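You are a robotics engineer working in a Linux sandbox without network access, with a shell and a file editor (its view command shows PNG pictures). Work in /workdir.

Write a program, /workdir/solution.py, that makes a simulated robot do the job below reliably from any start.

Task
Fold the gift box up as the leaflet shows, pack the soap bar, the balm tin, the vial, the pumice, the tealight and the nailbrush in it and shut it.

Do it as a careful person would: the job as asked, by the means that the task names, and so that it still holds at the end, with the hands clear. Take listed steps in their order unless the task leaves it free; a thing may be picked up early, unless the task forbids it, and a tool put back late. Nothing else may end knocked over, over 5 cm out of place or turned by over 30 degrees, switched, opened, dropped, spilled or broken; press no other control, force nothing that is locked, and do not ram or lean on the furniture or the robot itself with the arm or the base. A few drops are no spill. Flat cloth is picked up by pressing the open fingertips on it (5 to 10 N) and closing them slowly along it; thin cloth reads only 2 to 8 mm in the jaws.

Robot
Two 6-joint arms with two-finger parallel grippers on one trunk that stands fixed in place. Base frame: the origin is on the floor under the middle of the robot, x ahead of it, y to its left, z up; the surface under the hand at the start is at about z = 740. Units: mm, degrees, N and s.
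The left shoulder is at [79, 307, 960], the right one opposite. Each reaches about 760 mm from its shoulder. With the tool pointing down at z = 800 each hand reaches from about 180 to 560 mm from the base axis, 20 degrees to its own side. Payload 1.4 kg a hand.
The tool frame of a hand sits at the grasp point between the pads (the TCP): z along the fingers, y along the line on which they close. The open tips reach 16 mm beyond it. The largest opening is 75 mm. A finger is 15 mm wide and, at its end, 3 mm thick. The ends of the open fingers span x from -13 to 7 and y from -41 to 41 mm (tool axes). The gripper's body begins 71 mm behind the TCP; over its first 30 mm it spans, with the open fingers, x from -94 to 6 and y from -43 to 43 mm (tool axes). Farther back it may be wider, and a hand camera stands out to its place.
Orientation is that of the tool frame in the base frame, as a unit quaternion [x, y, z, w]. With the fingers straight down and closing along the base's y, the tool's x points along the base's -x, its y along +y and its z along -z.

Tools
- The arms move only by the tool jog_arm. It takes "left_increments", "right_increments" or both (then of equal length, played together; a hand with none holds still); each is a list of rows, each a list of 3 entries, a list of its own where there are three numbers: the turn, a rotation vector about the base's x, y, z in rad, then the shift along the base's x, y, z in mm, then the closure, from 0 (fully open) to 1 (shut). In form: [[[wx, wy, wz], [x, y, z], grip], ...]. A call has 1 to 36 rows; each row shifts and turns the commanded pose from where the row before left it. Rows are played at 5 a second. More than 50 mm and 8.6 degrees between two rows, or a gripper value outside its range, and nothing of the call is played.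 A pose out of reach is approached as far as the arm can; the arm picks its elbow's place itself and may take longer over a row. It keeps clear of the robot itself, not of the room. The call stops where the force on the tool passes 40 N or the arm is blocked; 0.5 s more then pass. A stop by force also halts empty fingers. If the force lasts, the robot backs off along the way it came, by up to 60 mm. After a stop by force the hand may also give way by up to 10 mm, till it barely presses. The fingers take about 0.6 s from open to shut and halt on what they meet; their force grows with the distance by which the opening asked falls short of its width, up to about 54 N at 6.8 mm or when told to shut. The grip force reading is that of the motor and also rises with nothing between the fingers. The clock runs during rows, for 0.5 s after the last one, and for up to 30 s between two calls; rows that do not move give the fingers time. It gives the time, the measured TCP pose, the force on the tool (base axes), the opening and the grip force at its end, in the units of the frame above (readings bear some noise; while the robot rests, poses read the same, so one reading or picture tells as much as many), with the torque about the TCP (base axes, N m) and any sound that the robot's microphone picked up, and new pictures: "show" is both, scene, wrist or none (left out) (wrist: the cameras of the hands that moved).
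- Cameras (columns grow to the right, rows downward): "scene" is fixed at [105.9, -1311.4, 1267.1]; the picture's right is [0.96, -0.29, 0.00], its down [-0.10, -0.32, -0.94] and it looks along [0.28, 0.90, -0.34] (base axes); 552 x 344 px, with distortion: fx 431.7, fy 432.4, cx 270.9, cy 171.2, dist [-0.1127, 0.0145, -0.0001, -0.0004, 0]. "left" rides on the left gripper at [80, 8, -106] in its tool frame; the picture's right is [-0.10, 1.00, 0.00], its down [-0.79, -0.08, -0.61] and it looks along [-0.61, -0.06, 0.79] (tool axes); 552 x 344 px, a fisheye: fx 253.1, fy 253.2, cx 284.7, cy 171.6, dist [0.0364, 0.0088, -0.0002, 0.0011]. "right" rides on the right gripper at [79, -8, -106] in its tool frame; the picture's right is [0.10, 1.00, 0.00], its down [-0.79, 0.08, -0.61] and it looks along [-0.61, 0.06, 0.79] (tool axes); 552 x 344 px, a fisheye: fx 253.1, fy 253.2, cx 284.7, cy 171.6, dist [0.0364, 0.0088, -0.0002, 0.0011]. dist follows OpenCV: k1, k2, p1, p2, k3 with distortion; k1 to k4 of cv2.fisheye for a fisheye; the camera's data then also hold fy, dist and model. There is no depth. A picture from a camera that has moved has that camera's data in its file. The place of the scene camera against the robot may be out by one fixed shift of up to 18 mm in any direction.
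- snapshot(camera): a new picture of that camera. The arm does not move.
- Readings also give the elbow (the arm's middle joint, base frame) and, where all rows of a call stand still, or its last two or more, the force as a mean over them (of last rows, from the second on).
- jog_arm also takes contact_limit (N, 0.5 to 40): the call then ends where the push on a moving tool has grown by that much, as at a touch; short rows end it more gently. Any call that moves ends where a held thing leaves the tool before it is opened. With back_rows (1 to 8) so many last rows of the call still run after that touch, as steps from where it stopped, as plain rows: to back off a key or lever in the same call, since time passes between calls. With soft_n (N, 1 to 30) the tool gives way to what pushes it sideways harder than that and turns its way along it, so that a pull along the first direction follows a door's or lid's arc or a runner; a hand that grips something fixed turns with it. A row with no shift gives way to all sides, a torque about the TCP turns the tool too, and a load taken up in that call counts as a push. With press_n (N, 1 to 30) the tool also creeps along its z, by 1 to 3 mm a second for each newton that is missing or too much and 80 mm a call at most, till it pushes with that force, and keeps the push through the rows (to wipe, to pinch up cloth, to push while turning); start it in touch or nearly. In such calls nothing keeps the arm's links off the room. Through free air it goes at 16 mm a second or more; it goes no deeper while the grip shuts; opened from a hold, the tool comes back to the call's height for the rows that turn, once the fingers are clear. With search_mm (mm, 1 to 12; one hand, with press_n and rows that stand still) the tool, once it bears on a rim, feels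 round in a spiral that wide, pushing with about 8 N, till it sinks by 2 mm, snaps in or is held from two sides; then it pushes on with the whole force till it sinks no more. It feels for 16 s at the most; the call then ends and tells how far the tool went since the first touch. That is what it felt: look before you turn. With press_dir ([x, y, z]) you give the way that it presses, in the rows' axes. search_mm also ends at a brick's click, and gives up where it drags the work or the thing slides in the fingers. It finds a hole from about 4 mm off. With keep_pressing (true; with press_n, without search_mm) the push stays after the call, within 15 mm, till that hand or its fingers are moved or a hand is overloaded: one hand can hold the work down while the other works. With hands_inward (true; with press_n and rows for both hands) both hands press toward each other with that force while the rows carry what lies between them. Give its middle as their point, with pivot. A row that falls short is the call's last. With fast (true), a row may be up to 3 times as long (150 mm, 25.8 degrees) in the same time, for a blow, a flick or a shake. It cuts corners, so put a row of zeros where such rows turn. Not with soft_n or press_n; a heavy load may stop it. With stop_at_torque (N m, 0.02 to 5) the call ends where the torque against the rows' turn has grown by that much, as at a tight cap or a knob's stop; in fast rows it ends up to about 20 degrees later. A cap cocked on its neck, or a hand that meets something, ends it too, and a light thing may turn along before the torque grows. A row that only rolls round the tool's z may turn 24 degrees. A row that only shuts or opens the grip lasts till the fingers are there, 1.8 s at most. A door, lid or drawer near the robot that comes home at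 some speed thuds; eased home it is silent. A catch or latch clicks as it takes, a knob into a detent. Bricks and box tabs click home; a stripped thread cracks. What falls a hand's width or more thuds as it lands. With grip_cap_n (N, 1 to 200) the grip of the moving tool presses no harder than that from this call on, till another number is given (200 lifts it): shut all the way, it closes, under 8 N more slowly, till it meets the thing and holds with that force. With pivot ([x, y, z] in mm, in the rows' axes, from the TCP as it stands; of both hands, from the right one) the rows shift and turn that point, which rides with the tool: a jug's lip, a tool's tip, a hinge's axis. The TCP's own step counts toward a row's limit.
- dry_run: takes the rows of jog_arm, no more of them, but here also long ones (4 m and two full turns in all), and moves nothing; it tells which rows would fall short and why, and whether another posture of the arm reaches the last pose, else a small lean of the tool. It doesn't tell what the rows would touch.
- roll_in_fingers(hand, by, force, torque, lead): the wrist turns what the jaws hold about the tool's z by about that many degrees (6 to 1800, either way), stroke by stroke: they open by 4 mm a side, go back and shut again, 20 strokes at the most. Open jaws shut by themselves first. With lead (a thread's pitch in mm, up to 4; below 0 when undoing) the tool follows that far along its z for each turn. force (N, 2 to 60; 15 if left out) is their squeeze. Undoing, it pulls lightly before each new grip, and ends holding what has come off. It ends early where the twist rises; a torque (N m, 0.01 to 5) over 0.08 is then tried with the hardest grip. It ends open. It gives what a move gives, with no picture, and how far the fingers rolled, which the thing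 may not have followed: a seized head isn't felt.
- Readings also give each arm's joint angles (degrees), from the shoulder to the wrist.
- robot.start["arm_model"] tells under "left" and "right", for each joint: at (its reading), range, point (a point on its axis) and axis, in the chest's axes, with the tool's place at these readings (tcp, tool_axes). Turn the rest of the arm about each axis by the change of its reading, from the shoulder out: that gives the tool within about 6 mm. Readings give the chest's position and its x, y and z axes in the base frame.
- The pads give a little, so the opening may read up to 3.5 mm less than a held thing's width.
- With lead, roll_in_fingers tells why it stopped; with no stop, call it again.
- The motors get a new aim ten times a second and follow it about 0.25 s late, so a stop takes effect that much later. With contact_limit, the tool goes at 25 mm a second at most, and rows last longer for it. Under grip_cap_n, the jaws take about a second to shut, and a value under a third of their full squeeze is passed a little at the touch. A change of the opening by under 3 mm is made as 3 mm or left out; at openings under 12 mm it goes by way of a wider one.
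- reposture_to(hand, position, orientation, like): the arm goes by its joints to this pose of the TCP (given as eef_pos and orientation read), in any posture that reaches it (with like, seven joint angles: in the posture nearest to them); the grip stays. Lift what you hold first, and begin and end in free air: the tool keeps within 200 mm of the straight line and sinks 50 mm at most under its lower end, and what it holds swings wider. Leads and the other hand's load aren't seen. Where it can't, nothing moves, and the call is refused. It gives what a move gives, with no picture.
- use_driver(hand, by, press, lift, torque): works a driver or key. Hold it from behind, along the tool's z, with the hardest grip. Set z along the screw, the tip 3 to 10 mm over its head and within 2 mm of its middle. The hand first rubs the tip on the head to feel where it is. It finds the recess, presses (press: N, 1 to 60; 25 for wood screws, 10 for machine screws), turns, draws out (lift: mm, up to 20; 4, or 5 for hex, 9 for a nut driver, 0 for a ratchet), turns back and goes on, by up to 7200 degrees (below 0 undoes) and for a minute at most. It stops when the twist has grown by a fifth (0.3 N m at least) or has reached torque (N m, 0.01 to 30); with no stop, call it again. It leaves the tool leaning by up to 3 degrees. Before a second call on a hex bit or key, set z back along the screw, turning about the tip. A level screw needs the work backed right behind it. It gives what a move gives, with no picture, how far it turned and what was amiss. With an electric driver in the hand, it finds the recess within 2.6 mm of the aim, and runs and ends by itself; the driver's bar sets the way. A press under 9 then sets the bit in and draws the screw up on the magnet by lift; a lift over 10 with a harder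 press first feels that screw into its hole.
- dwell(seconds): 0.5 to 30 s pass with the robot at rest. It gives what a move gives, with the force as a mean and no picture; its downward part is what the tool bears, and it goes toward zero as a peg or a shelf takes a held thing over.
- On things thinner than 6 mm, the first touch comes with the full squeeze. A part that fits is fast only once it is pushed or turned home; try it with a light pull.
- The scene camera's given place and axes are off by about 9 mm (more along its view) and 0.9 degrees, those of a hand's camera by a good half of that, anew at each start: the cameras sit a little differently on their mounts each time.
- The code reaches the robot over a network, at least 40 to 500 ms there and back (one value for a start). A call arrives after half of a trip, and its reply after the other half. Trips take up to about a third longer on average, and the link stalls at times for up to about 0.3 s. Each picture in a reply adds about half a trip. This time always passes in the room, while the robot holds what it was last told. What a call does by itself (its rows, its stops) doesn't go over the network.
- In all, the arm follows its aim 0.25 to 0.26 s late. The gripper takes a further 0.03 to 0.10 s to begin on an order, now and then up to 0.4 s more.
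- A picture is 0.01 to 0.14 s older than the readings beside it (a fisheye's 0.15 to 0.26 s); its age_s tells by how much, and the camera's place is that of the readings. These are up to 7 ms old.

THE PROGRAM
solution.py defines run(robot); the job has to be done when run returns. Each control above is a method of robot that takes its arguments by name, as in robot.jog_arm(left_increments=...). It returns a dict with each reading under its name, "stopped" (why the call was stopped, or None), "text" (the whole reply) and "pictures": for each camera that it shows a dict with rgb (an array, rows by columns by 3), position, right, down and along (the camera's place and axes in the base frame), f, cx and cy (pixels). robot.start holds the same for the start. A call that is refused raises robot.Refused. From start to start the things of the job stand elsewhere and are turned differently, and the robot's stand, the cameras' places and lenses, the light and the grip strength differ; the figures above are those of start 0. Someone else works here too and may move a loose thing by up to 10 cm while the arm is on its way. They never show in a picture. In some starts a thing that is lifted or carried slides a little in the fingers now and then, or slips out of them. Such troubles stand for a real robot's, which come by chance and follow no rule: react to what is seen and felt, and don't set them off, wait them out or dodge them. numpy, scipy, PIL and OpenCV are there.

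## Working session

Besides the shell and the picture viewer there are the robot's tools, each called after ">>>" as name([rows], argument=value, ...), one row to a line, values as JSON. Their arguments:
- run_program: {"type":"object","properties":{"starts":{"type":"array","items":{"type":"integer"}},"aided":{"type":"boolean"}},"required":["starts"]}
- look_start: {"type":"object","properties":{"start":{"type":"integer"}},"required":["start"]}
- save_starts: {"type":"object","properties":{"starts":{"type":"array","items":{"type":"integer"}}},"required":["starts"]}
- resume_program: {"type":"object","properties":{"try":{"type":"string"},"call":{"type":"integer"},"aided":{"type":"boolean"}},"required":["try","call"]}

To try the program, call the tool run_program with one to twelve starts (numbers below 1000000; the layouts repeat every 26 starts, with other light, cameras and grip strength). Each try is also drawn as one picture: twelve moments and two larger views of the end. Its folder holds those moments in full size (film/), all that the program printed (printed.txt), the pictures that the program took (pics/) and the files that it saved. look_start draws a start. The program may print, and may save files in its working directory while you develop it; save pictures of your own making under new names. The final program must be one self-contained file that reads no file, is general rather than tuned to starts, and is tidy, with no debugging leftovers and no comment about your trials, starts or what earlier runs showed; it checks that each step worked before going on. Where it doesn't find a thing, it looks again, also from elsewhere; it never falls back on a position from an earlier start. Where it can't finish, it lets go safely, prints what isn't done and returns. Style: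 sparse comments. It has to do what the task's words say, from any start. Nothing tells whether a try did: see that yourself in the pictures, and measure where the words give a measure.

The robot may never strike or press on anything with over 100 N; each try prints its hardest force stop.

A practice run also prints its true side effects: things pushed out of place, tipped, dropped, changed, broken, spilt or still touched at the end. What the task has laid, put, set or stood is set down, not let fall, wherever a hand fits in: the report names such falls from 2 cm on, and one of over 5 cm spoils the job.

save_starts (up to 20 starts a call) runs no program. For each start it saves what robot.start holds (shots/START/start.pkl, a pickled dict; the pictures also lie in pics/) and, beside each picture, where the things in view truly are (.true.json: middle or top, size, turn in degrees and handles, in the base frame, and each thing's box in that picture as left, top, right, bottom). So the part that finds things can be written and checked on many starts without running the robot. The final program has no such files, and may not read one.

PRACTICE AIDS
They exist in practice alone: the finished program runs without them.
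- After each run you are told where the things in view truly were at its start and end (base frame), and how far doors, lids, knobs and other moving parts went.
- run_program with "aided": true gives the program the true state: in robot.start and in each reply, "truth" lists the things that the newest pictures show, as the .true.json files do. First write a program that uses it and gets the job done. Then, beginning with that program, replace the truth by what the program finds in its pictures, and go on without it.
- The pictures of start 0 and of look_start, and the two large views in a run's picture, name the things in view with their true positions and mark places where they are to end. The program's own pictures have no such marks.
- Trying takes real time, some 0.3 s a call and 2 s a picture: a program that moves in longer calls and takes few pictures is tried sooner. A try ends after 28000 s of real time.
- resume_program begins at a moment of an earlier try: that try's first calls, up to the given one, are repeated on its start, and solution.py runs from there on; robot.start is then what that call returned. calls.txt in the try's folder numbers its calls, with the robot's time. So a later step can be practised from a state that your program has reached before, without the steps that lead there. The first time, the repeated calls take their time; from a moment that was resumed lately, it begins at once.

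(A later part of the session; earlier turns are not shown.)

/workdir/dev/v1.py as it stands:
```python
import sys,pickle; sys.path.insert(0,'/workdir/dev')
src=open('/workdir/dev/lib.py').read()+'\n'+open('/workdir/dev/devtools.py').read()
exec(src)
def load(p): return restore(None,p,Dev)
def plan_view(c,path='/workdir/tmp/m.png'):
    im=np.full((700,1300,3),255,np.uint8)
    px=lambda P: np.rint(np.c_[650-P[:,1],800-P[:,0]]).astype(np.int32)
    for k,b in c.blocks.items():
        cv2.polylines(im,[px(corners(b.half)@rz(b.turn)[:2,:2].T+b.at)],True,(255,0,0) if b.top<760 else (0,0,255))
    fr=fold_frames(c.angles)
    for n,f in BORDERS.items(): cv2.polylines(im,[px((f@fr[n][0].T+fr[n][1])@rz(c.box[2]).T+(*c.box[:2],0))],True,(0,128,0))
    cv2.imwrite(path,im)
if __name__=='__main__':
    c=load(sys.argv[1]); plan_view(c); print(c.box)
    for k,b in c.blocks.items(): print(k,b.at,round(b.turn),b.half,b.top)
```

```bash
cd /workdir; cat dev/m2.py; cat dev/data.py
```

```text
from data import *
COLOURS = dict(cream=(245, 243, 228), green=(140, 185, 146), orange=(245, 196, 122), yellow=(228, 203, 145), label=(238, 215, 207),
               white=(242, 240, 240), grey=(210, 207, 199), lilac=(242, 214, 252), bristle=(122, 114, 98), wood=(208, 179, 132))
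THINGS = {
    "soap bar": Thing(55, 36, 19, 19, 0.3, (("cream", 0, 55, 35), ("green", 0, 24, 35))),
    "balm tin": Thing(41, 41, 18, 18, 0.28, (("orange", 0, 38, 0),)),
    "vial": Thing(61, 30, 18, 17, 0.27, (("yellow", 6, 45, 27), ("label", 6, 29, 16), ("white", -24, 14, 15))),
    "pumice": Thing(56, 36, 19, 14, 0.5, (("grey", 0, 55, 35),)),
    "tealight": Thing(38, 38, 16, 15, 0.45, (("lilac", 0, 38, 0),)),
    "nailbrush": Thing(62, 28, 19, 15, 0.4, (("bristle", 0, 56, 22),)),
}
P=dict(st=0.1,sl=0.4,eps=0.012,blur=1.5,wl=0.5,band=1.5,pc=0.5)
def likeness(rgb, colour, white=255):
    seen = np.minimum(rgb, white)
    gain = (seen[..., 1] + 1) / min(COLOURS[colour][1], np.max(white) if np.ndim(white)==0 else white[1])
    (red, blue), (red0, blue0) = tints(seen), tints(np.minimum(np.multiply.outer(gain, COLOURS[colour]), white))
    light = np.log(gain) / np.where(gain > 1, 0.7*P['sl'], 2*P['sl'] if colour == "bristle" else P['sl'])
    return np.exp(-((red - red0) ** 2 + (blue - blue0) ** 2) / (2 * P['st'] ** 2) - light ** 2 / 2).astype(np.float32)

def edge_ways(layers, cell, faint):
    gx, gy = np.gradient(ndimage.gaussian_filter(layers, (0, P['blur'] / cell, P['blur'] / cell)), cell, axis=(1, 2))
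    ways = ((gx + 1j * gy) ** 2).sum(0)
    return ways / ((gx ** 2 + gy ** 2).sum(0) + faint ** 2)

@lru_cache(maxsize=None)
def pattern(name, yaw, cell):
    along, across = np.moveaxis(square(0, 38, cell) @ rz(yaw)[:2, :2], -1, 0)
    masks = []
    for colour, at, long, wide in THINGS[name].parts:
        out = np.maximum(np.abs(along - at) - long / 2, np.abs(across) - wide / 2) if wide else np.hypot(along - at, across) - long / 2
        inside = np.clip(0.5 - out / cell, 0, 1)
        masks = [mask * (1 - inside) for mask in masks] + [inside]
    ways = edge_ways(np.array(masks), cell, 0.3)
    ways /= np.abs(ways).sum()
    return np.dstack([ways.real, ways.imag]).astype(np.float32), [(mask / mask.sum()).astype(np.float32) for mask in masks]

def match_thing(name, pic, camera, middle, reach, cell, yaws, full=False):
    thing, best = THINGS[name], Spot(middle, 0, 0)
    rgb, shown = from_above(pic, camera, square(middle[:2], reach + 38, cell), middle[2] + thing.mark)
    ways = edge_ways(np.array([*tints(rgb), P['wl'] * np.log(rgb.mean(-1) + 20)]), cell, P['eps']) * shown
    ways = np.dstack([ways.real, ways.imag]).astype(np.float32)
    likes = [likeness(rgb, part[0], pic.white) * shown for part in thing.parts]
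    top=0; det=None
    for yaw in yaws if thing.long > thing.wide else (0,):
        outline, masks = pattern(name, int(yaw), cell)
        colours = np.maximum([cv2.matchTemplate(like, mask, cv2.TM_CCORR) for like, mask in zip(likes, masks)], 0).prod(0) ** (1 / len(masks))
        edge = cv2.matchTemplate(ways, outline, cv2.TM_CCORR)
        score = edge * colours ** P['pc']
        top=np.maximum(top,score)
        if score.max() > best.score:
            k=np.unravel_index(score.argmax(), score.shape)
            best = Spot(vec(*square(middle[:2], reach, cell)[k], middle[2]), yaw, score.max()); det=edge[k],colours[k]
    return (best,top,det) if full else best

def centre(d):
    eye,axes=d['cam']; ray=axes@unit(vec(0,-0.3,1)); return eye+ray*(748-eye[2])/ray[2]

def evaluate(D,names=None,show=True):
    R={}
    for name in names or THINGS:
        pos,neg,oth=[],[],[]
        for k,d in enumerate(D):
            pic,cam=d['pic'],d['cam']
            lab=d['lab']
            if name in lab:
                at,yaw=lab[name]
                rgb,sh=from_above(pic,cam,square(at[:2],20,4),at[2]+18)
                dist=np.linalg.norm(at-cam[0]); dark=(rgb.max(-1)<85).mean()
                if sh.all() and (dark<0.1 or name=='nailbrush' and np.median(rgb[...,0]-rgb[...,2])>6) and dist<380:
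                    r=match_thing(name,pic,cam,at,10,2,range(0,360 if name=='vial' else 180,12))
                    s,_,det=match_thing(name,pic,cam,r.at,3,1,r.turn+np.arange(-8,9,2),True)
                    pos.append((s.score,*(det or (0,0)),np.linalg.norm(s.at-at),abs(wrap(s.turn-yaw,180)) if THINGS[name].long>THINGS[name].wide else 0,k,r.score))
            if k%2==0:
                m=centre(d); s,top,det=match_thing(name,pic,cam,m,150,2,range(0,360 if name=='vial' else 180,12),True)
                G=square(m[:2],150,2); allp={**{n:v[0] for n,v in d['spots'].items()},**{n:v[0] for n,v in lab.items()}}
                near={n:np.linalg.norm(G-p[:2],axis=-1)<30 for n,p in allp.items()}
                any_=np.any(list(near.values())+[G[...,0]<-1e9],0)
                t=np.where(any_,0,top); neg.append((t.max(),k,*G[np.unravel_index(t.argmax(),t.shape)]))
                o=np.any([v for n,v in near.items() if n!=name]+[G[...,0]<-1e9],0)&~near.get(name,G[...,0]<-1e9)
                oth.append(np.where(o,top,0).max())
        pos,neg=np.array(pos),np.array(neg); R[name]=pos,neg
        q=lambda x,p:' '.join(f'{v:.2f}' for v in np.percentile(x,p))
        if show: print(f"{name:9s} n{len(pos)} pos {q(pos[:,0],(0,3,10,50))} edge {q(pos[:,1],(0,10,50))} col {q(pos[:,2],(0,10,50))} | neg {q(neg[:,0],(90,97,100))} other {q(oth,(90,100))} | err {q(pos[:,3],(50,90))} yaw {q(pos[:,4],(50,90,100))}",flush=True)
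    return R
def sheet(D,R):
    rows=[]
    for name,(pos,neg) in R.items():
        def patch(k,xy,s):
            im=np.clip(from_above(D[int(k)]['pic'],D[int(k)]['cam'],square(xy,44,1.1),748+16)[0][:,:,::-1],0,255).astype(np.uint8).copy()
            cv2.putText(im,f'{s:.2f} {int(k)}',(1,10),0,0.35,(0,0,200),1); return im
        rows.append(np.hstack([patch(p[5],D[int(p[5])]['lab'][name][0][:2],p[0]) for p in pos[np.argsort(pos[:,0])[:10]]]+[patch(n[1],n[2:],n[0]) for n in neg[np.argsort(-neg[:,0])[:8]]]))
    cv2.imwrite('/workdir/tmp/m.png',np.vstack(rows))
if __name__=='__main__':
    for a in sys.argv[1:]: k,v=a.split('='); P[k]=float(v)
    D=dataset(); t=time.time(); sheet(D,evaluate(D)); print(time.time()-t)
import sys,glob,pickle; sys.path.insert(0,'/workdir/dev')
import v1
from v1 import *
def dataset(pattern='/workdir/runs/0[6-9]*/saw*s.pkl'):
    out=[]
    for f in sorted(glob.glob(pattern)):
        pic,cam,box,T,tb,spots=pickle.load(open(f,'rb'))
        if not T: continue
        out.append(dict(f=f,pic=thaw(pic,{}),cam=cam,box=box,T=T,tb=tb,spots=spots))
    last={}
    for d in out:
        run=d['f'].split('/')[-2]
        if d['tb'] is not None: last[run]=(d['box']-d['tb'])[:2]
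    for d in out:
        run=d['f'].split('/')[-2]
        g=(d['box']-d['tb'])[:2] if d['tb'] is not None else last.get(run,np.zeros(2))
        d['lab']={n:(vec(*(np.array(t['centre'][:2])+g),t['foot_top_z'][0]),t['yaw']) for n,t in d['T'].items()}
    for d in out:
        offs=[(d['spots'][n][0]-v[0])[:2] for n,v in d['lab'].items() if n in d['spots']]
        offs=[o for o in offs if np.linalg.norm(o)<160]
        if offs and np.linalg.norm(np.median(offs,0))>9: d['lab']={}
    return out
```

```bash
cd /workdir; cat src/a_geom.py src/b_arm.py src/c_box.py src/d_see.py
```

```text
from collections import namedtuple
from copy import copy
from functools import lru_cache, partial
from itertools import chain, islice

import cv2
import numpy as np
from scipy import ndimage
from scipy.spatial.distance import cdist
from scipy.spatial.transform import Rotation

# ---------------------------------------------------------------- geometry

TABLE = 740.0
DOWN = np.diag([-1.0, 1.0, -1.0])
HANDS = ("left", "right")


class Trouble(Exception):
    """A step that could not be done."""


def vec(*a):
    return np.array(a, float)


def unit(v):
    return v / (np.linalg.norm(v, axis=-1, keepdims=True) + 1e-12)


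def skew(a):
    return np.array([[0, -a[2], a[1]], [a[2], 0, -a[0]], [-a[1], a[0], 0]])


def turn(axis, deg):
    k, t = skew(axis), np.radians(deg)
    return np.eye(3) + np.sin(t) * k + (1 - np.cos(t)) * k @ k


def spin(v):
    """Rotation matrix of a rotation vector in degrees."""
    n = np.linalg.norm(v)
    return turn(v / n, n) if n > 1e-9 else np.eye(3)


def spin_of(R):
    return np.degrees(Rotation.from_matrix(R).as_rotvec())


def rx(deg):
    return turn((1, 0, 0), deg)


def ry(deg):
    return turn((0, 1, 0), deg)


def rz(deg):
    return turn((0, 0, 1), deg)


def sin(deg):
    return np.sin(np.radians(deg))


def cos(deg):
    return np.cos(np.radians(deg))


def heading(v):
    return np.degrees(np.arctan2(v[1], v[0]))


def wrap(deg, period=360):
    return (deg + period / 2) % period - period / 2


def slopes(f, x, step=1e-3):
    y = f(x)
    return np.array([(f(x + step * e) - y) / step for e in np.eye(len(x))]).T


def sample(img, uv):
    return ndimage.map_coordinates(img, [uv[..., 1], uv[..., 0]], order=1, mode="nearest")


class Picture:
    """A hand camera's picture with its fisheye lens; points are given in the camera's axes."""

    def __init__(self, data, rgb, white):
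        self.rgb, self.white = rgb, white
        self.k = np.asarray(data["dist"], float)
        self.f = vec(data["f"], data["fy"])
        self.c = vec(data["cx"], data["cy"])
        self.size = vec(*self.rgb.shape[1::-1])

    def stretch(self, t):
        k = self.k
        return 1 + t ** 2 * (k[0] + t ** 2 * (k[1] + t ** 2 * (k[2] + t ** 2 * k[3])))

    def pixels(self, X):
        r = np.hypot(X[..., 0], X[..., 1]) + 1e-9
        t = np.arctan2(r, X[..., 2])
        return X[..., :2] * (t * self.stretch(t) / r)[..., None] * self.f + self.c

    def holds(self, uv, rim=4):
        inside = np.all((uv > rim) & (uv < self.size - 1 - rim), axis=-1)
        return inside & (np.linalg.norm(uv - self.c, axis=-1) < 285 - rim)


# ---------------------------------------------------------------- arms

WORK = vec(380, 0, TABLE)
# What differs between an arm's readings and its true pose: joint zeros, sag of the wrist,
# turn and shift of its foot, turn and shift of its camera.
ARM_SPREAD = np.r_[0.5, 1.2, 1.2, 3.5, 1.5, 3.0, 0.1, 0.2, [0.9] * 3, [9.0] * 3, [0.4] * 3, [6.0] * 3]
BACKLASH = vec(0.1, 0, 0, 0, 0.07, 0.04)
FRICTION = vec(0.15, 0.3, 0.25, 0.25, 0.28, 0.2)
STIFFNESS = vec(80, 80, 80, 10, 10, 10)
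# An arm that trails its command by much more than this counts as blocked.
LONGEST_LEAD = 88


class Arm:
    def __init__(self, name, start):
        model, chest = start["arm_model"][name], np.array(start["chest position"])
        self.name, self.side = name, 1 if name == "left" else -1
        self.used = [i for i, a in enumerate(model["axis"]) if np.linalg.norm(a) > 0.5]
        self.zero = np.array(model["at"])[self.used]
        self.low, self.high = np.array(model["range"])[self.used].T
        self.points = np.array(model["point"])[self.used] + chest
        self.axes = unit(np.array(model["axis"])[self.used])
        self.p0 = np.array(start[name + "_eef_pos"], float)
        self.R0 = Rotation.from_matrix(np.array(model["tool_axes"]).T).as_matrix()
        self.cross = [(skew(a), skew(a) @ skew(a)) for a in self.axes]
        along = unit(vec(-0.6093, -0.0596 * self.side, 0.7907))
        right = unit(np.cross(np.cross(along, vec(-0.0975 * self.side, 0.9952, 0)), along))
        self.mount = vec(79.7, 7.8 * self.side, -106.5), np.array([right, np.cross(along, right), along]).T
        self.errors = np.zeros(len(ARM_SPREAD))
        self.q, self.trend = self.zero.copy(), np.zeros(6)
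        self.goal, self.trim, self.bias = self.q.copy(), np.zeros(6), np.zeros(6)
        self.sent = self.chain(self.q)[:2]
        self.grip, self.width, self.exit, self.hold, self.load = 0.0, 75.0, [], None, np.zeros((0, 4))

    def chain(self, q):
        """Tool pose, joint points and joint axes as the readings have them."""
        R, t, points, axes = np.eye(3), np.zeros(3), np.zeros((6, 3)), np.zeros((6, 3))
        angles = np.radians(q - self.zero)
        for j, (k, kk) in enumerate(self.cross):
            points[j], axes[j] = R @ self.points[j] + t, R @ self.axes[j]
            R = R @ (np.eye(3) + np.sin(angles[j]) * k + (1 - np.cos(angles[j])) * kk)
            t = points[j] - R @ self.points[j]
        return R @ self.p0 + t, R @ self.R0, points, axes

    def true_chain(self, q, errors=None):
        e = self.errors if errors is None else errors
        p, R, points, axes = self.chain(q)
        lever = p + R @ (-40, 0, -100) - points[3:5]
        load = 0.011 * (lever[:, 0] * axes[3:5, 1] - lever[:, 1] * axes[3:5, 0])
        q = q + e[:6]
        q[3:5] += (0.2 + e[6:8]) * load
        p, R, points, axes = self.chain(q)
        Q = spin(e[8:11])
        shift = WORK - Q @ WORK + e[11:14]
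        return Q @ p + shift, Q @ R, points @ Q.T + shift, axes @ Q.T

    def pose(self, errors=None, q=None):
        return self.true_chain(self.q - BACKLASH * self.trend if q is None else q, errors)[:2]

    def camera_on_tool(self, e):
        return self.mount[0] + e[3:], spin(e[:3]) @ self.mount[1]

    def camera(self, errors=None, q=None):
        e = self.errors if errors is None else errors
        (p, R), (mp, mR) = self.pose(e, q), self.camera_on_tool(e[14:])
        return p + R @ mp, R @ mR

    def room(self, q):
        return min((q - self.low).min(), (self.high - q).min(), q[2] - 24, 65 - abs(q[4] - 90))

    def solve(self, p, R, q=None, chain=None):
        """Joint angles for a true pose and their least distance from a limit (below 0: no reach)."""
        if q is None:
            out = heading(p - self.points[0])
            roll = wrap(heading(-R[:, 0]) - out)
            q = vec(out * self.axes[0][2], 30, 95, 35, 90, 0)
            q[5] = np.clip(roll * np.sign(self.chain(q)[3][5, 2]), -110, 110)
        for _ in range(30):
            pp, RR, points, axes = (chain or self.true_chain)(q)
            miss = np.r_[p - pp, 3.5 * spin_of(R @ RR.T)]
            if miss @ miss < 0.01:
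                return q, self.room(q)
            J = np.vstack([np.radians(np.cross(axes, pp - points)).T, 3.5 * axes.T])
            step = J.T @ np.linalg.solve(J @ J.T + 0.01 * np.eye(6), miss)
            q = q + step * min(1, 25 / np.abs(step).max())
        return q, -100.0

    def strain(self, q, point, push):
        """How far the joints' aims must lead for a point of the tool to push with that force."""
        p, R, points, axes = self.true_chain(q)
        levers = np.cross(axes, p + R @ point - points)
        lead = levers @ push / 1000 / STIFFNESS
        return np.degrees(lead) * min(1, LONGEST_LEAD / (np.linalg.norm(lead @ levers) + 1e-9))

    def pushing(self, point):
        """The force that the joints' lag tells at a point of the tool."""
        p, R, points, axes = self.true_chain(self.q)
        torque = np.radians(self.goal + self.bias + self.trim - FRICTION * self.trend - self.q) * STIFFNESS
        weight = 1 / (FRICTION * STIFFNESS)
        return np.linalg.lstsq(weight[:, None] * np.cross(axes, p + R @ point - points) / 1000, weight * torque, rcond=None)[0]

    def read(self, reply):
        q = np.array(reply[self.name + "_joint angles"], float)[self.used]
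        p, _, points, axes = self.chain(q)
        J = np.radians(np.cross(axes, p - points)).T
        q = q + J.T @ np.linalg.solve(J @ J.T + 25 * np.eye(3), np.array(reply[self.name + "_eef_pos"]) - p)
        self.trend = np.clip(self.trend + (q - self.q) / 0.15, -1, 1)
        self.q, self.width = q, reply[self.name + "_grip_width"]
        self.force = np.array(reply.get(self.name + "_mean force", reply[self.name + "_contact_force"]), float)


# ---------------------------------------------------------------- the box
# Box frame: origin on the table under the middle of the floor, u toward the lid, v to the left.

CARD = 3.0


def mirrored(half):
    return half + [(u, -v) for u, v in half[::-1]]


def make_panels():
    """name: (parent, point on the crease, axis that folds it up, outline when flat)."""
    panels = {
        "floor": (None, (0, 0), (1, 0), mirrored([(-76.6, 106.4), (76.6, 106.4)])),
        "front": ("floor", (-76.6, 0), (0, 1), mirrored([(-125.7, 108.3), (-76.6, 108.3)])),
        "top": ("front", (-125.7, 0), (0, 1), mirrored([(-132.4, 104), (-125.7, 104)])),
        "inner": ("top", (-132.4, 0), (0, 1), mirrored(
            [(-180.5, 41), (-183.4, 43), (-183.4, 74), (-180.5, 76), (-180.5, 101.2), (-132.4, 104)])),
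        "back": ("floor", (76.6, 0), (0, -1), mirrored([(76.6, 106.4), (126, 106.4)])),
        "lid": ("back", (126, 0), (0, -1), mirrored([(126, 101.7), (269.5, 101.7)])),
        "flap": ("lid", (269.5, 0), (0, -1), mirrored([(269.5, 97.2), (310.7, 85)])),
    }
    for s, tag in ((1, "L"), (-1, "R")):
        for name, parent, point, axis, outline in (
            ("side", "floor", (0, 106.4), (s, 0), [(-73.2, 106.4), (-73.2, 155.8), (73.2, 155.8), (73.2, 106.4)]),
            ("fear", "side" + tag, (-73.2, 0), (0, 1),
             [(-133.6, 109.7), (-133.6, 144), (-113.7, 153.9), (-73.2, 153.9), (-73.2, 109.7)]),
            ("bear", "side" + tag, (73.2, 0), (0, -1),
             [(73.2, 109.7), (73.2, 153.8), (111, 153.8), (131, 143.7), (131, 109.7)]),
            ("wing", "lid", (0, 101.7), (s, 0),
             [(133.5, 101.7), (134.3, 107.4), (140.4, 118.7), (152.1, 128.6), (165.7, 136.7), (179, 142.9),
              (247.8, 142.9), (263.6, 101.7)]),
        ):
            panels[name + tag] = (parent, (point[0], s * point[1]), axis, [(u, s * v) for u, v in outline][::s])
    return {n: (p, vec(*pt, CARD / 2), vec(*ax, 0), np.array(o, float)) for n, (p, pt, ax, o) in panels.items()}


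PANELS = make_panels()
CREASES = list(PANELS)[1:]
FLAT = dict.fromkeys(CREASES, 0.0)


def fold_frames(angles):
    """For each panel the (R, t) that takes its flat place to its folded one."""
    return frames_at(*(angles[name] for name in CREASES))


@lru_cache(maxsize=256)
def frames_at(*angles):
    frames = {"floor": (np.eye(3), np.zeros(3))}
    for name, angle in zip(CREASES, angles):
        parent, point, axis, _ = PANELS[name]
        (R, t), Q = frames[parent], turn(axis, angle)
        frames[name] = R @ Q, t + R @ (point - Q @ point)
    return frames


def on_panel(angles, name, u, v, w=CARD / 2):
    R, t = fold_frames(angles)[name]
    return R @ vec(u, v, w) + t


def hull_lines(outline):
    hull = cv2.convexHull(outline.astype(np.float32))[:, 0].astype(float)
    along = unit(np.roll(hull, -1, 0) - hull)
    out = np.c_[along[:, 1], -along[:, 0]]
    return out, (hull * out).sum(1)


HULLS = {name: hull_lines(panel[3]) for name, panel in PANELS.items()}


def outside(name, uv):
    """How far flat points lie outside a panel's hull."""
    out, reach = HULLS[name]
    return (uv @ out.T - reach).max(-1)


# ---------------------------------------------------------------- seeing the box


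def make_rim():
    """Points along the card's cut edges: panel, flat place, outward direction."""
    rim = []
    for name, (_, _, _, outline) in PANELS.items():
        centre = outline.mean(0)
        for a, b in zip(outline, np.roll(outline, -1, 0)):
            length = np.linalg.norm(b - a)
            if length < 8:
                continue
            out = vec(a[1] - b[1], b[0] - a[0]) / length
            out *= np.sign(out @ (a - centre))
            for t in np.linspace(3 / length, 1 - 3 / length, max(2, int(length / 5))):
                p = a + t * (b - a)
                joined = any(outside(n, p + 0.5 * out) < 0 for n in PANELS if n != name)
                rim.append((list(PANELS).index(name), *p, *out, joined))
    return np.array(rim)


RIM = make_rim()


def hits(frames, eye, rays):
    """Distance along each ray to each panel (inf where it passes)."""
    far = np.full((len(PANELS), len(rays)), np.inf)
    for k, name in enumerate(PANELS):
        R, t = frames[name]
        o, d = (eye - t) @ R, rays @ R
        s = (CARD / 2 - o[2]) / np.where(np.abs(d[:, 2]) < 1e-6, 1e-6, d[:, 2])
        ok = (s > 0) & (outside(name, o[:2] + s[:, None] * d[:, :2]) < 0.5)
        far[k, ok] = s[ok]
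    return far


def tints(rgb):
    level = rgb.mean(-1) + 20
    r, g, b = np.moveaxis(rgb, -1, 0)
    return (r - g) / level, (b - g) / level


def is_card(rgb):
    red, blue = tints(rgb)
    lit = rgb.max(-1) > np.where(red > 0.12, 55, 105)
    return (red > 0.012) & (red < 0.5) & (blue > -0.3 * red - 0.035) & (blue < red + 0.03) & lit


def is_table(rgb):
    red, blue = tints(rgb)
    return (blue - red > 0.13) & (red < -0.04) & (rgb.max(-1) > 60)


def is_ground(rgb):
    """Anything that is neither card nor the dark robot."""
    return is_table(rgb) | ((rgb.max(-1) > 150) & ~is_card(rgb))


def white_balance(data):
    """Gains that make the gripper's body, at the foot of a hand picture, grey."""
    body = np.asarray(data["rgb"])[305:335, 200:370].reshape(-1, 3).mean(0)
    return body.mean() / body


def develop(data, balance):
    """A picture in true hues, with the table at one brightness and clipped colours made good."""
    raw = np.asarray(data["rgb"]).astype(np.float32)
    full_r, full_g, full_b = np.moveaxis(cv2.blur(raw, (3, 3)) > 250, -1, 0)
    r, g, b = np.moveaxis(raw * balance, -1, 0)
    g = np.where(full_g & full_b & ~full_r, np.maximum(g, 1.2 * r), g)
    b = np.where(full_b, np.maximum(b, np.where(full_r, 1.0, 1.1) * g), b)
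    table = is_table(np.stack([r, g, b], -1))
    level = np.median(g[table]) if table.sum() > 2000 else 170
    r = np.where(full_r, np.maximum(r, (1.05 if level > 195 else 1.0) * g), r)
    return Picture(data, (np.stack([r, g, b], -1) * 170 / level).astype(np.float32), 255 * balance * 170 / level)


def make_borders():
    borders = {}
    for name, (_, _, _, outline) in PANELS.items():
        legs = zip(outline, np.roll(outline, -1, 0))
        flat = np.concatenate([np.linspace(a, b, 1 + int(np.linalg.norm(b - a) / 35), endpoint=False) for a, b in legs])
        borders[name] = np.c_[flat, np.full(len(flat), CARD / 2)]
    return borders


BORDERS = make_borders()


def card_votes(pic):
    """A quarter-size picture: 1 on card, -1 where there is none."""
    smooth = cv2.GaussianBlur(pic.rgb, (0, 0), 1.0)
    return cv2.resize(is_card(smooth) - is_ground(smooth).astype(np.float32), None, fx=0.25, fy=0.25, interpolation=cv2.INTER_AREA)


def silhouette(pic, eye, axes, angles):
    frames, mask = fold_frames(angles), np.zeros((int(pic.size[1]) // 4, int(pic.size[0]) // 4), np.uint8)
    P = [flat @ frames[name][0].T + frames[name][1] for name, flat in BORDERS.items()]
    uv = np.rint(((pic.pixels((np.concatenate(P) - eye) @ axes) + 0.5) / 4 - 0.5) * 16).astype(np.int32)
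    for part in np.split(uv, np.cumsum([len(p) for p in P])[:-1]):
        cv2.fillPoly(mask, [part], 1, shift=4)
    return mask


def climb(score, x, spread, strides=(1, 0.5, 0.25, 0.12)):
    """Pattern search for the best score, in strides that are parts of each value's spread."""
    best = score(x)
    for stride in strides:
        for _ in range(8):
            before = best
            for step in np.diag(spread * stride):
                for y in (x + step, x - step):
                    if (value := score(y)) > best:
                        best, x = value, y
            if best == before:
                break
    return best, x


def best_step(profile, allowed, s):
    """Where along each profile the allowed fall is steepest, and how steep."""
    fall = profile[:, 4:-8] - profile[:, 8:-4]
    j = np.where(allowed, fall, 0).argmax(1)
    i, k = np.arange(len(j)), np.clip(j, 1, fall.shape[1] - 2)
    a, b, c = fall[i, k - 1], fall[i, k], fall[i, k + 1]
    part = np.clip(0.5 * (a - c) / np.minimum(a - 2 * b + c, -1e-6), -1, 1)
    return s[6:-6][k] + 0.5 * part, np.where(allowed[i, j] & (j == k), b, 0)


def rim_points(frames, chosen, face=0.0):
    R = np.array([frames[n][0] for n in PANELS])[chosen[:, 0].astype(int)]
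    t = np.array([frames[n][1] for n in PANELS])[chosen[:, 0].astype(int)]
    flat = np.c_[chosen[:, 1:3], CARD / 2 + face + np.zeros(len(chosen))]
    return np.einsum("nij,nj->ni", R, flat) + t, R


def find_rim(pic, eye, axes, angles, reach):
    """Match the box's outline against the table; eye and axes are the camera's, in the box frame."""
    frames = fold_frames(angles)
    P, R = rim_points(frames, RIM)
    out = np.einsum("nij,nj->ni", R[:, :, :2], RIM[:, 3:5])
    along = np.cross(R[:, :, 2], out)
    away = unit(np.cross(along, P - eye))
    away *= np.sign((away * out).sum(1) + 1e-9)[:, None]
    face = CARD / 2 * np.sign((away * R[:, :, 2]).sum(1))
    P = P + face[:, None] * R[:, :, 2]
    dist = np.linalg.norm(P - eye, axis=1)
    uv = pic.pixels((P - eye) @ axes)
    clear = np.isinf(hits(frames, eye, unit(P + away * (1 + 0.008 * dist[:, None]) - eye)).min(0))
    keep = clear & pic.holds(uv) & (((P - eye) @ axes)[:, 2] > 10)
    P, uv, along, away = P[keep], uv[keep], along[keep], away[keep]
    t = unit(pic.pixels((P + along - eye) @ axes) - uv)
    n = np.c_[-t[:, 1], t[:, 0]]
    n *= np.sign(((pic.pixels((P + away - eye) @ axes) - uv) * n).sum(1))[:, None]
    s = np.arange(-reach - 3, reach + 3.01, 0.5)
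    line = uv[:, None] + s[:, None] * n[:, None]
    rgb = np.stack([sum(sample(pic.rgb[..., c], line + k * t[:, None]) for k in (-1, 1)) / 2 for c in range(3)], -1)
    table, card = is_table(rgb[:, 12:]), is_card(rgb[:, :-12])
    shift, steep = best_step(rgb[..., 0] - 0.7 * rgb[..., 2], card & table, s)
    other = best_step(rgb @ (1, -1.5, 0.5), card & is_ground(rgb[:, 12:]) & ~table, s)
    shift, steep = np.where(steep > 8, shift, other[0]), np.maximum(steep, other[1])
    found = uv + shift[:, None] * n
    good = (steep > 8) & pic.holds(found)
    backed = (is_card(rgb) | is_ground(rgb))[:, [0, -1]].all(1)
    return RIM[keep][good], face[keep][good], found[good], n[good], RIM[keep][backed, 0]


def fit_box(pic, eye, axes, cover, angles, loose):
    """Fit the camera's pose in the box frame (prior covariance cover) and the loose creases (name: spread)."""
    names = list(loose)
    prior = np.zeros((6 + len(names),) * 2)
    prior[:6, :6] = np.linalg.inv(cover)
    prior[6:, 6:] = np.diag([loose[n] ** -2.0 for n in names])
    x, info = np.zeros(len(prior)), prior

    def state(x):
        return eye + x[3:6], spin(x[:3]) @ axes, {**angles, **{n: angles[n] + d for n, d in zip(names, x[6:])}}

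    spread = np.sqrt(np.trace(cover[3:, 3:])) * pic.f[0] / np.linalg.norm(eye) + 5 * np.sqrt(np.trace(cover[:3, :3]))
    reach = float(np.clip(1.5 * spread + max([0, *loose.values()]), 6, 45))
    for reach in [round(reach * 0.6 ** k) for k in range(6) if reach * 0.6 ** k > 3.5] + [3, 3]:
        rim, face, found, n, tried = find_rim(pic, *state(x), reach)
        if len(rim) < 10:
            return None

        def miss(x):
            e, A, a = state(x)
            return ((pic.pixels((rim_points(fold_frames(a), rim, face)[0] - e) @ A) - found) * n).sum(1)

        J = slopes(miss, x)
        for _ in range(3):
            r = miss(x)
            w = 1 / (1 + (6 * r / reach) ** 2) / (reach / 3) ** 2
            info = J.T @ (w[:, None] * J) + prior
            x = x - np.linalg.solve(info, J.T @ (w * r) + prior @ x)
    close = np.abs(miss(x)) < 1.2
    after = np.linalg.inv(info)
    return dict(x=x[:6], cover=after[:6, :6], angles=state(x)[2], count=close.sum(), share=close.sum() / len(tried),
                spread=dict(zip(names, np.sqrt(np.diag(after)[6:]))), state=state(x), found=found[close],
                seen={name: int((rim[close, 0] == k).sum()) for k, name in enumerate(PANELS)})


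def make_finger_rim():
    """Outline of an open finger as its own camera sees it: place, direction, way out in the picture."""
    rim = []
    for s in (1, -1):
        for a, b, count, out in (((7, 40.6, 14), (7, 45.8, -14), 9, (s, 0)), ((7, 50.3, -24), (7, 63.1, -55), 8, (s, 0)),
                                 ((7, 38.4, 14.5), (7, 38.9, 14.5), 2, (0, -1)), ((3, 38.3, 16), (-6, 38.3, 16), 3, (-s, 0)),
                                 ((-11, 38.65, 13), (-40, 40.5, -17), 8, (-s, 0))):
            a, b = vec(*a) * (1, s, 1), vec(*b) * (1, s, 1)
            rim += [np.r_[a + t * (b - a), unit(b - a), out] for t in np.linspace(0, 1, count)]
    return np.array(rim)


FINGER_RIM = make_finger_rim()


def fit_fingers(pic, arm):
    """How the hand's camera sits, from the open fingers: (values, information) or None."""
    def pixels(x, P):
        p, R = arm.camera_on_tool(x)
        return pic.pixels((P - p) @ R)

    P, bright = FINGER_RIM[:, :3], pic.rgb.max(-1)
    x, prior = np.zeros(6), np.diag(ARM_SPREAD[14:] ** -2.0)
    for reach in (16, 10, 6, 3, 3, 2):
        uv = pixels(x, P)
        t = unit(pixels(x, P + FINGER_RIM[:, 3:6]) - uv)
        n = np.c_[-t[:, 1], t[:, 0]]
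        n *= np.sign((n * FINGER_RIM[:, 6:]).sum(1))[:, None]
        s = np.arange(-reach - 3, reach + 3.01, 0.5)
        v = sample(bright, uv[:, None] + s[:, None] * n[:, None])
        shift, steep = best_step(-v, (v[:, :-12] < 125) & (v[:, 12:] > v[:, :-12] + 35), s)
        good = steep > 15
        found = uv + shift[:, None] * n

        def miss(x):
            return ((pixels(x, P) - found) * n).sum(1)[good]

        J = slopes(miss, x)
        for _ in range(4):
            r = miss(x)
            w = 1 / (1 + (4 * r / reach) ** 2) / (reach / 3) ** 2
            info = J.T @ (w[:, None] * J)
            x = x - np.linalg.solve(info + prior, J.T @ (w * r) + prior @ x)
    return (x, info + prior) if (np.abs(miss(x)) < 1).sum() > 40 else None
```

```bash
cd /workdir; cat src/e_cell.py src/g_look.py
```

```text
# ---------------------------------------------------------------- robot and belief

TIP = vec(-0.5, 0, 16)
# A point of the tool at a place in the box frame, with the tool's axes, its closure, its push and the creases' angles then.
Aim = namedtuple("Aim", "at R point grip push shape", defaults=(TIP, None, np.zeros(3), None))
ONE_VIEW = np.diag(np.r_[[0.15] * 3, [0.7] * 3] ** 2)


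class Cell:
    """The two arms, and a Gaussian belief about their errors and the box's place."""

    def __init__(self, robot):
        self.robot, self.reply = robot, robot.start
        self.arms = {h: Arm(h, robot.start) for h in HANDS}
        self.left, self.right = self.arms["left"], self.arms["right"]
        for arm in self.arms.values():
            arm.read(robot.start)
        self.box = WORK * (1, 1, 0)
        self.angles = dict(FLAT)
        self.cover = np.diag(np.r_[ARM_SPREAD, ARM_SPREAD, 12, 12, 3] ** 2)
        self.clicks = 0

    def other(self, arm):
        return self.right if arm is self.left else self.left

    def part(self, arm):
        return np.arange(len(ARM_SPREAD)) + (0 if arm is self.left else len(ARM_SPREAD))

    def to_world(self, p, R=np.eye(3)):
        B = rz(self.box[2])
        return B @ p + vec(*self.box[:2], TABLE), B @ R

    def to_box(self, p, R=np.eye(3), box=None):
        box = self.box if box is None else box
        B = rz(-box[2])
        return B @ (p - vec(*box[:2], TABLE)), B @ R

    def correct(self, index, H, cover, x, after):
        """Take in a fit that moved H @ state (prior covariance cover) by x and left the covariance after."""
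        gain = self.cover[:, index] @ H.T @ np.linalg.inv(cover)
        step = gain @ x
        self.cover = self.cover - gain @ (cover - after) @ gain.T
        for arm in self.arms.values():
            arm.errors = arm.errors + step[self.part(arm)]
        self.box = self.box + step[-3:]

    def learn_mount(self, arm, pic):
        fit = fit_fingers(pic, arm)
        if fit:
            index = self.part(arm)[14:]
            cover = self.cover[np.ix_(index, index)]
            H, noise = np.eye(6), np.linalg.inv(fit[1]) + np.diag([0.05] * 3 + [0.3] * 3) ** 2
            K = cover @ np.linalg.inv(cover + noise)
            self.correct(index, H, cover, K @ (fit[0] - arm.errors[14:]), cover - K @ cover)
        return fit is not None

    @property
    def belief(self):
        return self.box, dict(self.angles), self.cover.copy(), self.left.errors, self.right.errors

    @belief.setter
    def belief(self, belief):
        self.box, angles, cover, self.left.errors, self.right.errors = belief
        self.angles, self.cover = dict(angles), cover.copy()

    def forget_box(self, mm, deg):
        self.cover[-3:], self.cover[:, -3:] = 0, 0
        self.cover[-3:, -3:] = np.diag([mm, mm, deg]) ** 2

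    def glimpse_box(self, arm, pic, loose, mm, deg):
        """Bring the box's place and loose creases (name: spread) near to what a hand picture shows."""
        votes, camera = card_votes(pic), arm.camera()
        x0, spread = np.r_[self.box, [self.angles[n] for n in loose]], np.r_[mm, mm, deg, list(loose.values())]

        def score(x):
            mask = silhouette(pic, *self.to_box(*camera, x[:3]), {**self.angles, **dict(zip(loose, x[3:]))})
            return (votes * mask).sum() - 3 * (((x - x0) / spread) ** 2).sum()

        x = max((climb(score, x0 + np.r_[0, 0, 0, k * spread[3:]], spread) for k in ((0, -1, 1) if loose else (0,))), key=lambda r: r[0])[1]
        self.box, self.angles = x[:3], {**self.angles, **dict(zip(loose, x[3:]))}

    def see_box(self, arm, pic, loose=None):
        """Update the belief from a hand picture; None if the box is not as expected."""
        index = np.r_[self.part(arm), -3, -2, -1]
        x0 = np.r_[arm.errors, self.box]
        eye, axes = self.to_box(*arm.camera())

        def view(x):
            e, A = self.to_box(*arm.camera(x[:-3]), x[-3:])
            return np.r_[spin_of(A @ axes.T), e - eye]

        H = slopes(view, x0)
        cover = H @ self.cover[np.ix_(index, index)] @ H.T + ONE_VIEW
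        fit = fit_box(pic, eye, axes, cover, self.angles, loose or {})
        self.last_fit = fit
        if not fit or fit["count"] < 30 or fit["share"] < 0.45 or fit["x"] @ np.linalg.solve(cover, fit["x"]) > 45:
            return None
        self.correct(index, H, cover, fit["x"], fit["cover"])
        self.angles = fit["angles"]
        return fit

    def take(self, reply):
        self.clicks += str(reply.get("heard")).count("click")
        self.reply = reply
        for arm in self.arms.values():
            arm.read(reply)
            if reply["stopped"] or any(k.startswith(arm.name + " hand out of reach") for k in reply):
                arm.goal, arm.trim, arm.bias, arm.sent = arm.q.copy(), np.zeros(6), np.zeros(6), arm.chain(arm.q)[:2]
        return reply

    def play(self, tracks, rest=0, show=None, **options):
        """Play joint tracks {arm: [(q, grip, bias), ...]} together, one entry a row."""
        if self.robot is None:
            for arm, track in tracks.items():
                arm.goal, arm.grip, arm.bias = track[-1] if track else (arm.goal, arm.grip, arm.bias)
                arm.q = arm.goal
            return {"stopped": None}
        count = max(len(t) for t in tracks.values()) + rest
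        for first in range(0, count, 36):
            call = dict(options)
            for arm, track in tracks.items():
                rows = []
                for k in range(first, min(count, first + 36)):
                    q, arm.grip, arm.bias = track[min(k, len(track) - 1)] if track else (arm.goal, arm.grip, arm.bias)
                    arm.trim = np.clip(arm.trim + q - arm.goal, np.minimum(arm.trim, -FRICTION), np.maximum(arm.trim, FRICTION))
                    arm.goal = q
                    p, R = arm.chain(q + arm.trim + arm.bias)[:2]
                    w, shift = spin_of(R @ arm.sent[1].T), p - arm.sent[0]
                    w, shift = np.array([w, shift]) / max(1, np.linalg.norm(w) / 8.5, np.linalg.norm(shift) / 49)
                    rows.append([np.radians(w).tolist(), shift.tolist(), float(arm.grip)])
                    arm.sent = arm.sent[0] + shift, spin(w) @ arm.sent[1]
                call[arm.name + "_increments"] = rows
            if show and first + 36 >= count:
                call["show"] = show
            reply = self.take(self.robot.jog_arm(**call))
            if reply["stopped"]:
                break
        return reply

    def tool_pose(self, aim):
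        return self.to_world(aim.at - aim.R @ aim.point, aim.R)

    def joints(self, arm, aim, near=None):
        q, room = arm.solve(*self.tool_pose(aim), near)
        if room < 1:
            raise Trouble(f"the {arm.name} hand cannot reach {aim.at.round()} of the box")
        return q

    def sweep(self, plans, step):
        """Joint tracks along straight lines through each arm's aims, in step with each other."""
        tracks = {arm: [(arm.goal, arm.grip, arm.bias)] for arm in plans}
        for aims in zip(*plans.values()):
            legs, size = [], 0
            for arm, aim in zip(plans, aims):
                q, grip, bias = tracks[arm][-1]
                p, R = self.to_box(*arm.true_chain(q)[:2])
                wide = 0 if aim.grip is None else aim.grip - grip
                point = aim.point + (0, 37.5 * wide * np.sign(aim.point[1]), 0)
                p, w = p + R @ point, spin_of(aim.R @ R.T)
                lead = arm.strain(self.joints(arm, aim, q), aim.point, rz(self.box[2]) @ aim.push) - bias
                size = max(size, np.linalg.norm(aim.at - p) / step, np.linalg.norm(w) / min(6.0, step), np.abs(lead).max() / 1.5)
                legs.append((arm, aim, p, R, point, w, grip, wide, bias, lead))
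            for arm, aim, p, R, point, w, grip, wide, bias, lead in legs:
                for t in np.linspace(0, 1, int(size) + 2)[1:]:
                    between = Aim(p + t * (aim.at - p), spin(t * w) @ R, point + t * (aim.point - point))
                    tracks[arm].append((self.joints(arm, between, tracks[arm][-1][0]), grip + t * wide, bias + t * lead))
        return {arm: track[1:] for arm, track in tracks.items()}

    def settle(self, *arms, within=1.2):
        """Work off what the soft joints leave between goal and reading."""
        for _ in range(3):
            off = [a for a in arms if np.linalg.norm(a.chain(a.q)[0] - a.chain(a.goal)[0]) > within]
            if not off:
                break
            for arm in off:
                arm.trim = np.clip(arm.trim + 0.9 * (arm.goal - arm.q), -2, 2)
            self.play({arm: [] for arm in off}, rest=1)


# ---------------------------------------------------------------- looking

# The table as a grid of cells: rows along x, columns along y.
CELL = 4.0
GRID = np.stack(np.meshgrid(np.arange(0, 1000, CELL), np.arange(-760, 760, CELL), indexing="ij"), -1)
# A hand picture with the joint angles that it was taken at.
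Shot = namedtuple("Shot", "arm q pic")
# Views of the blank in postures like those of the work: target u and v, distance, yaw, pitch and sideways lean.
BLANK_VIEWS = ((60, 0, 340, -70, 0, 0), (-110, -30, 220, -105, 0, 0), (0, 60, 220, -35, 0, 35),
               (200, 0, 240, 0, 30, 0), (170, 60, 240, 0, 15, 30), (0, 60, 220, 105, 0, 0))


def from_above(pic, camera, xy, z):
    """A picture's colours at places on a level plane, and which of them it shows from steeply enough."""
    d = np.concatenate([xy, np.full(xy.shape[:-1] + (1,), z)], -1) - camera[0]
    uv = pic.pixels(d @ camera[1])
    rgb = cv2.remap(cv2.GaussianBlur(pic.rgb, (0, 0), 0.7), *uv.astype(np.float32).transpose(2, 0, 1), cv2.INTER_LINEAR)
    return rgb, pic.holds(uv) & (uv[..., 1] < 245) & (unit(d)[..., 2] < -0.42)


def stamp(outlines, yaw, size):
    """Outlines turned by yaw and drawn as grid cells round the middle of a square."""
    mask = np.zeros((2 * size + 1,) * 2, np.uint8)
    for outline in outlines:
        cv2.fillPoly(mask, [np.rint(16 * ((outline @ rz(yaw)[:2, :2].T)[:, ::-1] / CELL + size)).astype(np.int32)], 1, shift=4)
    return mask


def best_match(votes, outlines, yaws):
    """Where outlines lie on cells that vote for them, with a rim of cells against: (share of agreement, place and yaw)."""
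    size, found = int(max(np.linalg.norm(o, axis=1).max() for o in outlines) / CELL) + 8, []
    for yaw in yaws:
        mask = stamp(outlines, yaw, size)
        kernel = 2.0 * mask - cv2.dilate(mask, np.ones((13, 13)))
        score = cv2.filter2D(votes.astype(np.float32), -1, kernel, borderType=cv2.BORDER_CONSTANT) / np.abs(kernel).sum()
        found.append((score.max(), vec(*GRID[np.unravel_index(score.argmax(), score.shape)], yaw)))
    return max(found, key=lambda f: f[0])


class Looker(Mover):
    """Finds things with the hands' cameras."""

    def __init__(self, robot):
        super().__init__(robot)
        self.shots = []
        self.balance = {hand: white_balance(robot.start["pictures"][hand]) for hand in HANDS}

    def photograph(self, arm, goal=None):
        if goal is not None:
            self.travel(arm, goal, 0.0, rest=2)
        pic = develop(self.robot.snapshot(camera=arm.name)["pictures"][arm.name], self.balance[arm.name])
        self.shots.append(Shot(arm, arm.q - BACKLASH * arm.trend, pic))
        return pic

    def votes(self, judge, z=TABLE):
        """The mean over the pictures of what judge says of each cell's colour; 0 is no opinion."""
        total, count = 0.0, 1e-6
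        for arm, q, pic in self.shots:
            rgb, shown = from_above(pic, arm.camera(q=q), GRID, z)
            vote = judge(rgb, pic) * shown
            total, count = total + vote, count + np.abs(vote)
        return total / count

    def view_aim(self, arm, target, far, yaw, pitch, lean=0.0):
        """An aim from which the hand's camera has a point of the box frame in the clear part of its picture."""
        out = heading(self.to_world(target)[0] - arm.points[0]) - self.box[2]
        R = rz(out) @ ry(-pitch) @ rx(-arm.side * lean) @ rz(yaw) @ DOWN
        return Aim(target - far * R @ arm.mount[1] @ unit(vec(0, -0.3, 1)), R, arm.mount[0], 0.0)

    def view(self, arm, target, far, yaw, pitch, lean=0, shun=()):
        """The possible view that is nearest to the one asked for, and its yaw."""
        def aims(far, yaw, pitch, lean):
            aim = self.view_aim(arm, target, far, yaw, pitch, lean)
            if any(abs(yaw - y) < 40 for y in shun) or aim.at[2] - target[2] < 0.55 * far:
                return []
            fingers = self.fingers(aim)
            return [aim] if min(self.gap_to_box(fingers, self.angles), self.gap_to_room(fingers)) > 25 else []

        other = self.other(arm)
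        views = by_cost((far + vec(-40, 0, 60), far, 0.3), (range(-105, 106, 35), yaw, 0.4), (range(-15, 46, 15), pitch, 1),
                        (np.unique([0, lean / 2, lean]), lean, 1.2))
        view = self.choose(arm, views, aims, enough=20, avoid=self.balls(other) if other.exit else None)
        return aims(*view)[0], view[1]

    def find_box(self):
        """Look over the table till the box is seen."""
        self.shots, frames = [], fold_frames(self.angles)
        outlines = [(flat @ frames[name][0].T + frames[name][1])[:, :2] for name, flat in BORDERS.items()]
        for inward, lift, pitch in ((38, 10, 0), (15, 0, 10), (55, 0, 20)):
            for arm in self.arms.values():
                self.learn_mount(arm, self.photograph(arm, vec(inward, lift, 85, 95 - lift - pitch, 90, 0)))
                self.photograph(arm, vec(inward - 45, lift, 85, 90 - lift - pitch, 90, 0))
            votes = self.votes(lambda rgb, pic: is_card(rgb) - 1.0 * is_ground(rgb))
            share, box = best_match(votes, outlines, range(-90, 91, 5))
            if share > 0.45:
                self.box = box
                self.forget_box(12, 3)
                return
        raise Trouble("the box is not to be seen")

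    def calibrate(self):
        """Learn each arm's errors from views of the flat blank."""
        for arm in self.arms.values():
            s, good, bad = arm.side, 0, 0
            for u, v, far, yaw, pitch, lean in BLANK_VIEWS * 2:
                pic = self.photograph(arm, self.view(arm, vec(u, s * v, 0), far, s * yaw, pitch, lean)[0])
                self.learn_mount(arm, pic)
                good, bad = (good + 1, 0) if self.see_box(arm, pic) else (good, bad + 1)
                self.saw(arm, pic, {})
                if good == len(BLANK_VIEWS):
                    break
                if bad == 2:
                    self.find_box()
            else:
                raise Trouble(f"the {arm.name} hand's camera does not make out the flat box")

    def look(self, arm, target, loose, far=330, mm=10, deg=4):
        """Find the box's place and its loose creases (name: spread), from another side if need be."""
        if not self.other(arm).exit:
            self.park(self.other(arm))
        tried = []
        for attempt in range(5):
            if attempt == 3:
                self.find_box()
                self.park(self.other(arm))
                tried, mm, deg = [], 20, 6
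            aim, yaw = self.view(arm, target, far, -35 * arm.side, 0, shun=tried)
            pic, before, fits = self.photograph(arm, aim), self.belief, []
            tried.append(yaw)
            for afresh in (False, True):
                if afresh:
                    self.glimpse_box(arm, pic, loose, mm, deg)
                self.forget_box(6, 2)
                fit = self.see_box(arm, pic, {name: 4 for name in loose})
                if fit and fit["share"] > 0.7 - 0.06 * attempt:
                    fits.append((fit["count"] * fit["share"], fit, self.belief))
                self.belief = before
            if fits:
                _, self.last_fit, self.belief = max(fits, key=lambda f: f[0])
            self.saw(arm, pic, loose)
            if fits:
                return self.last_fit
        raise Trouble("the box does not look as it should")

    def saw(self, *a):
        pass
```

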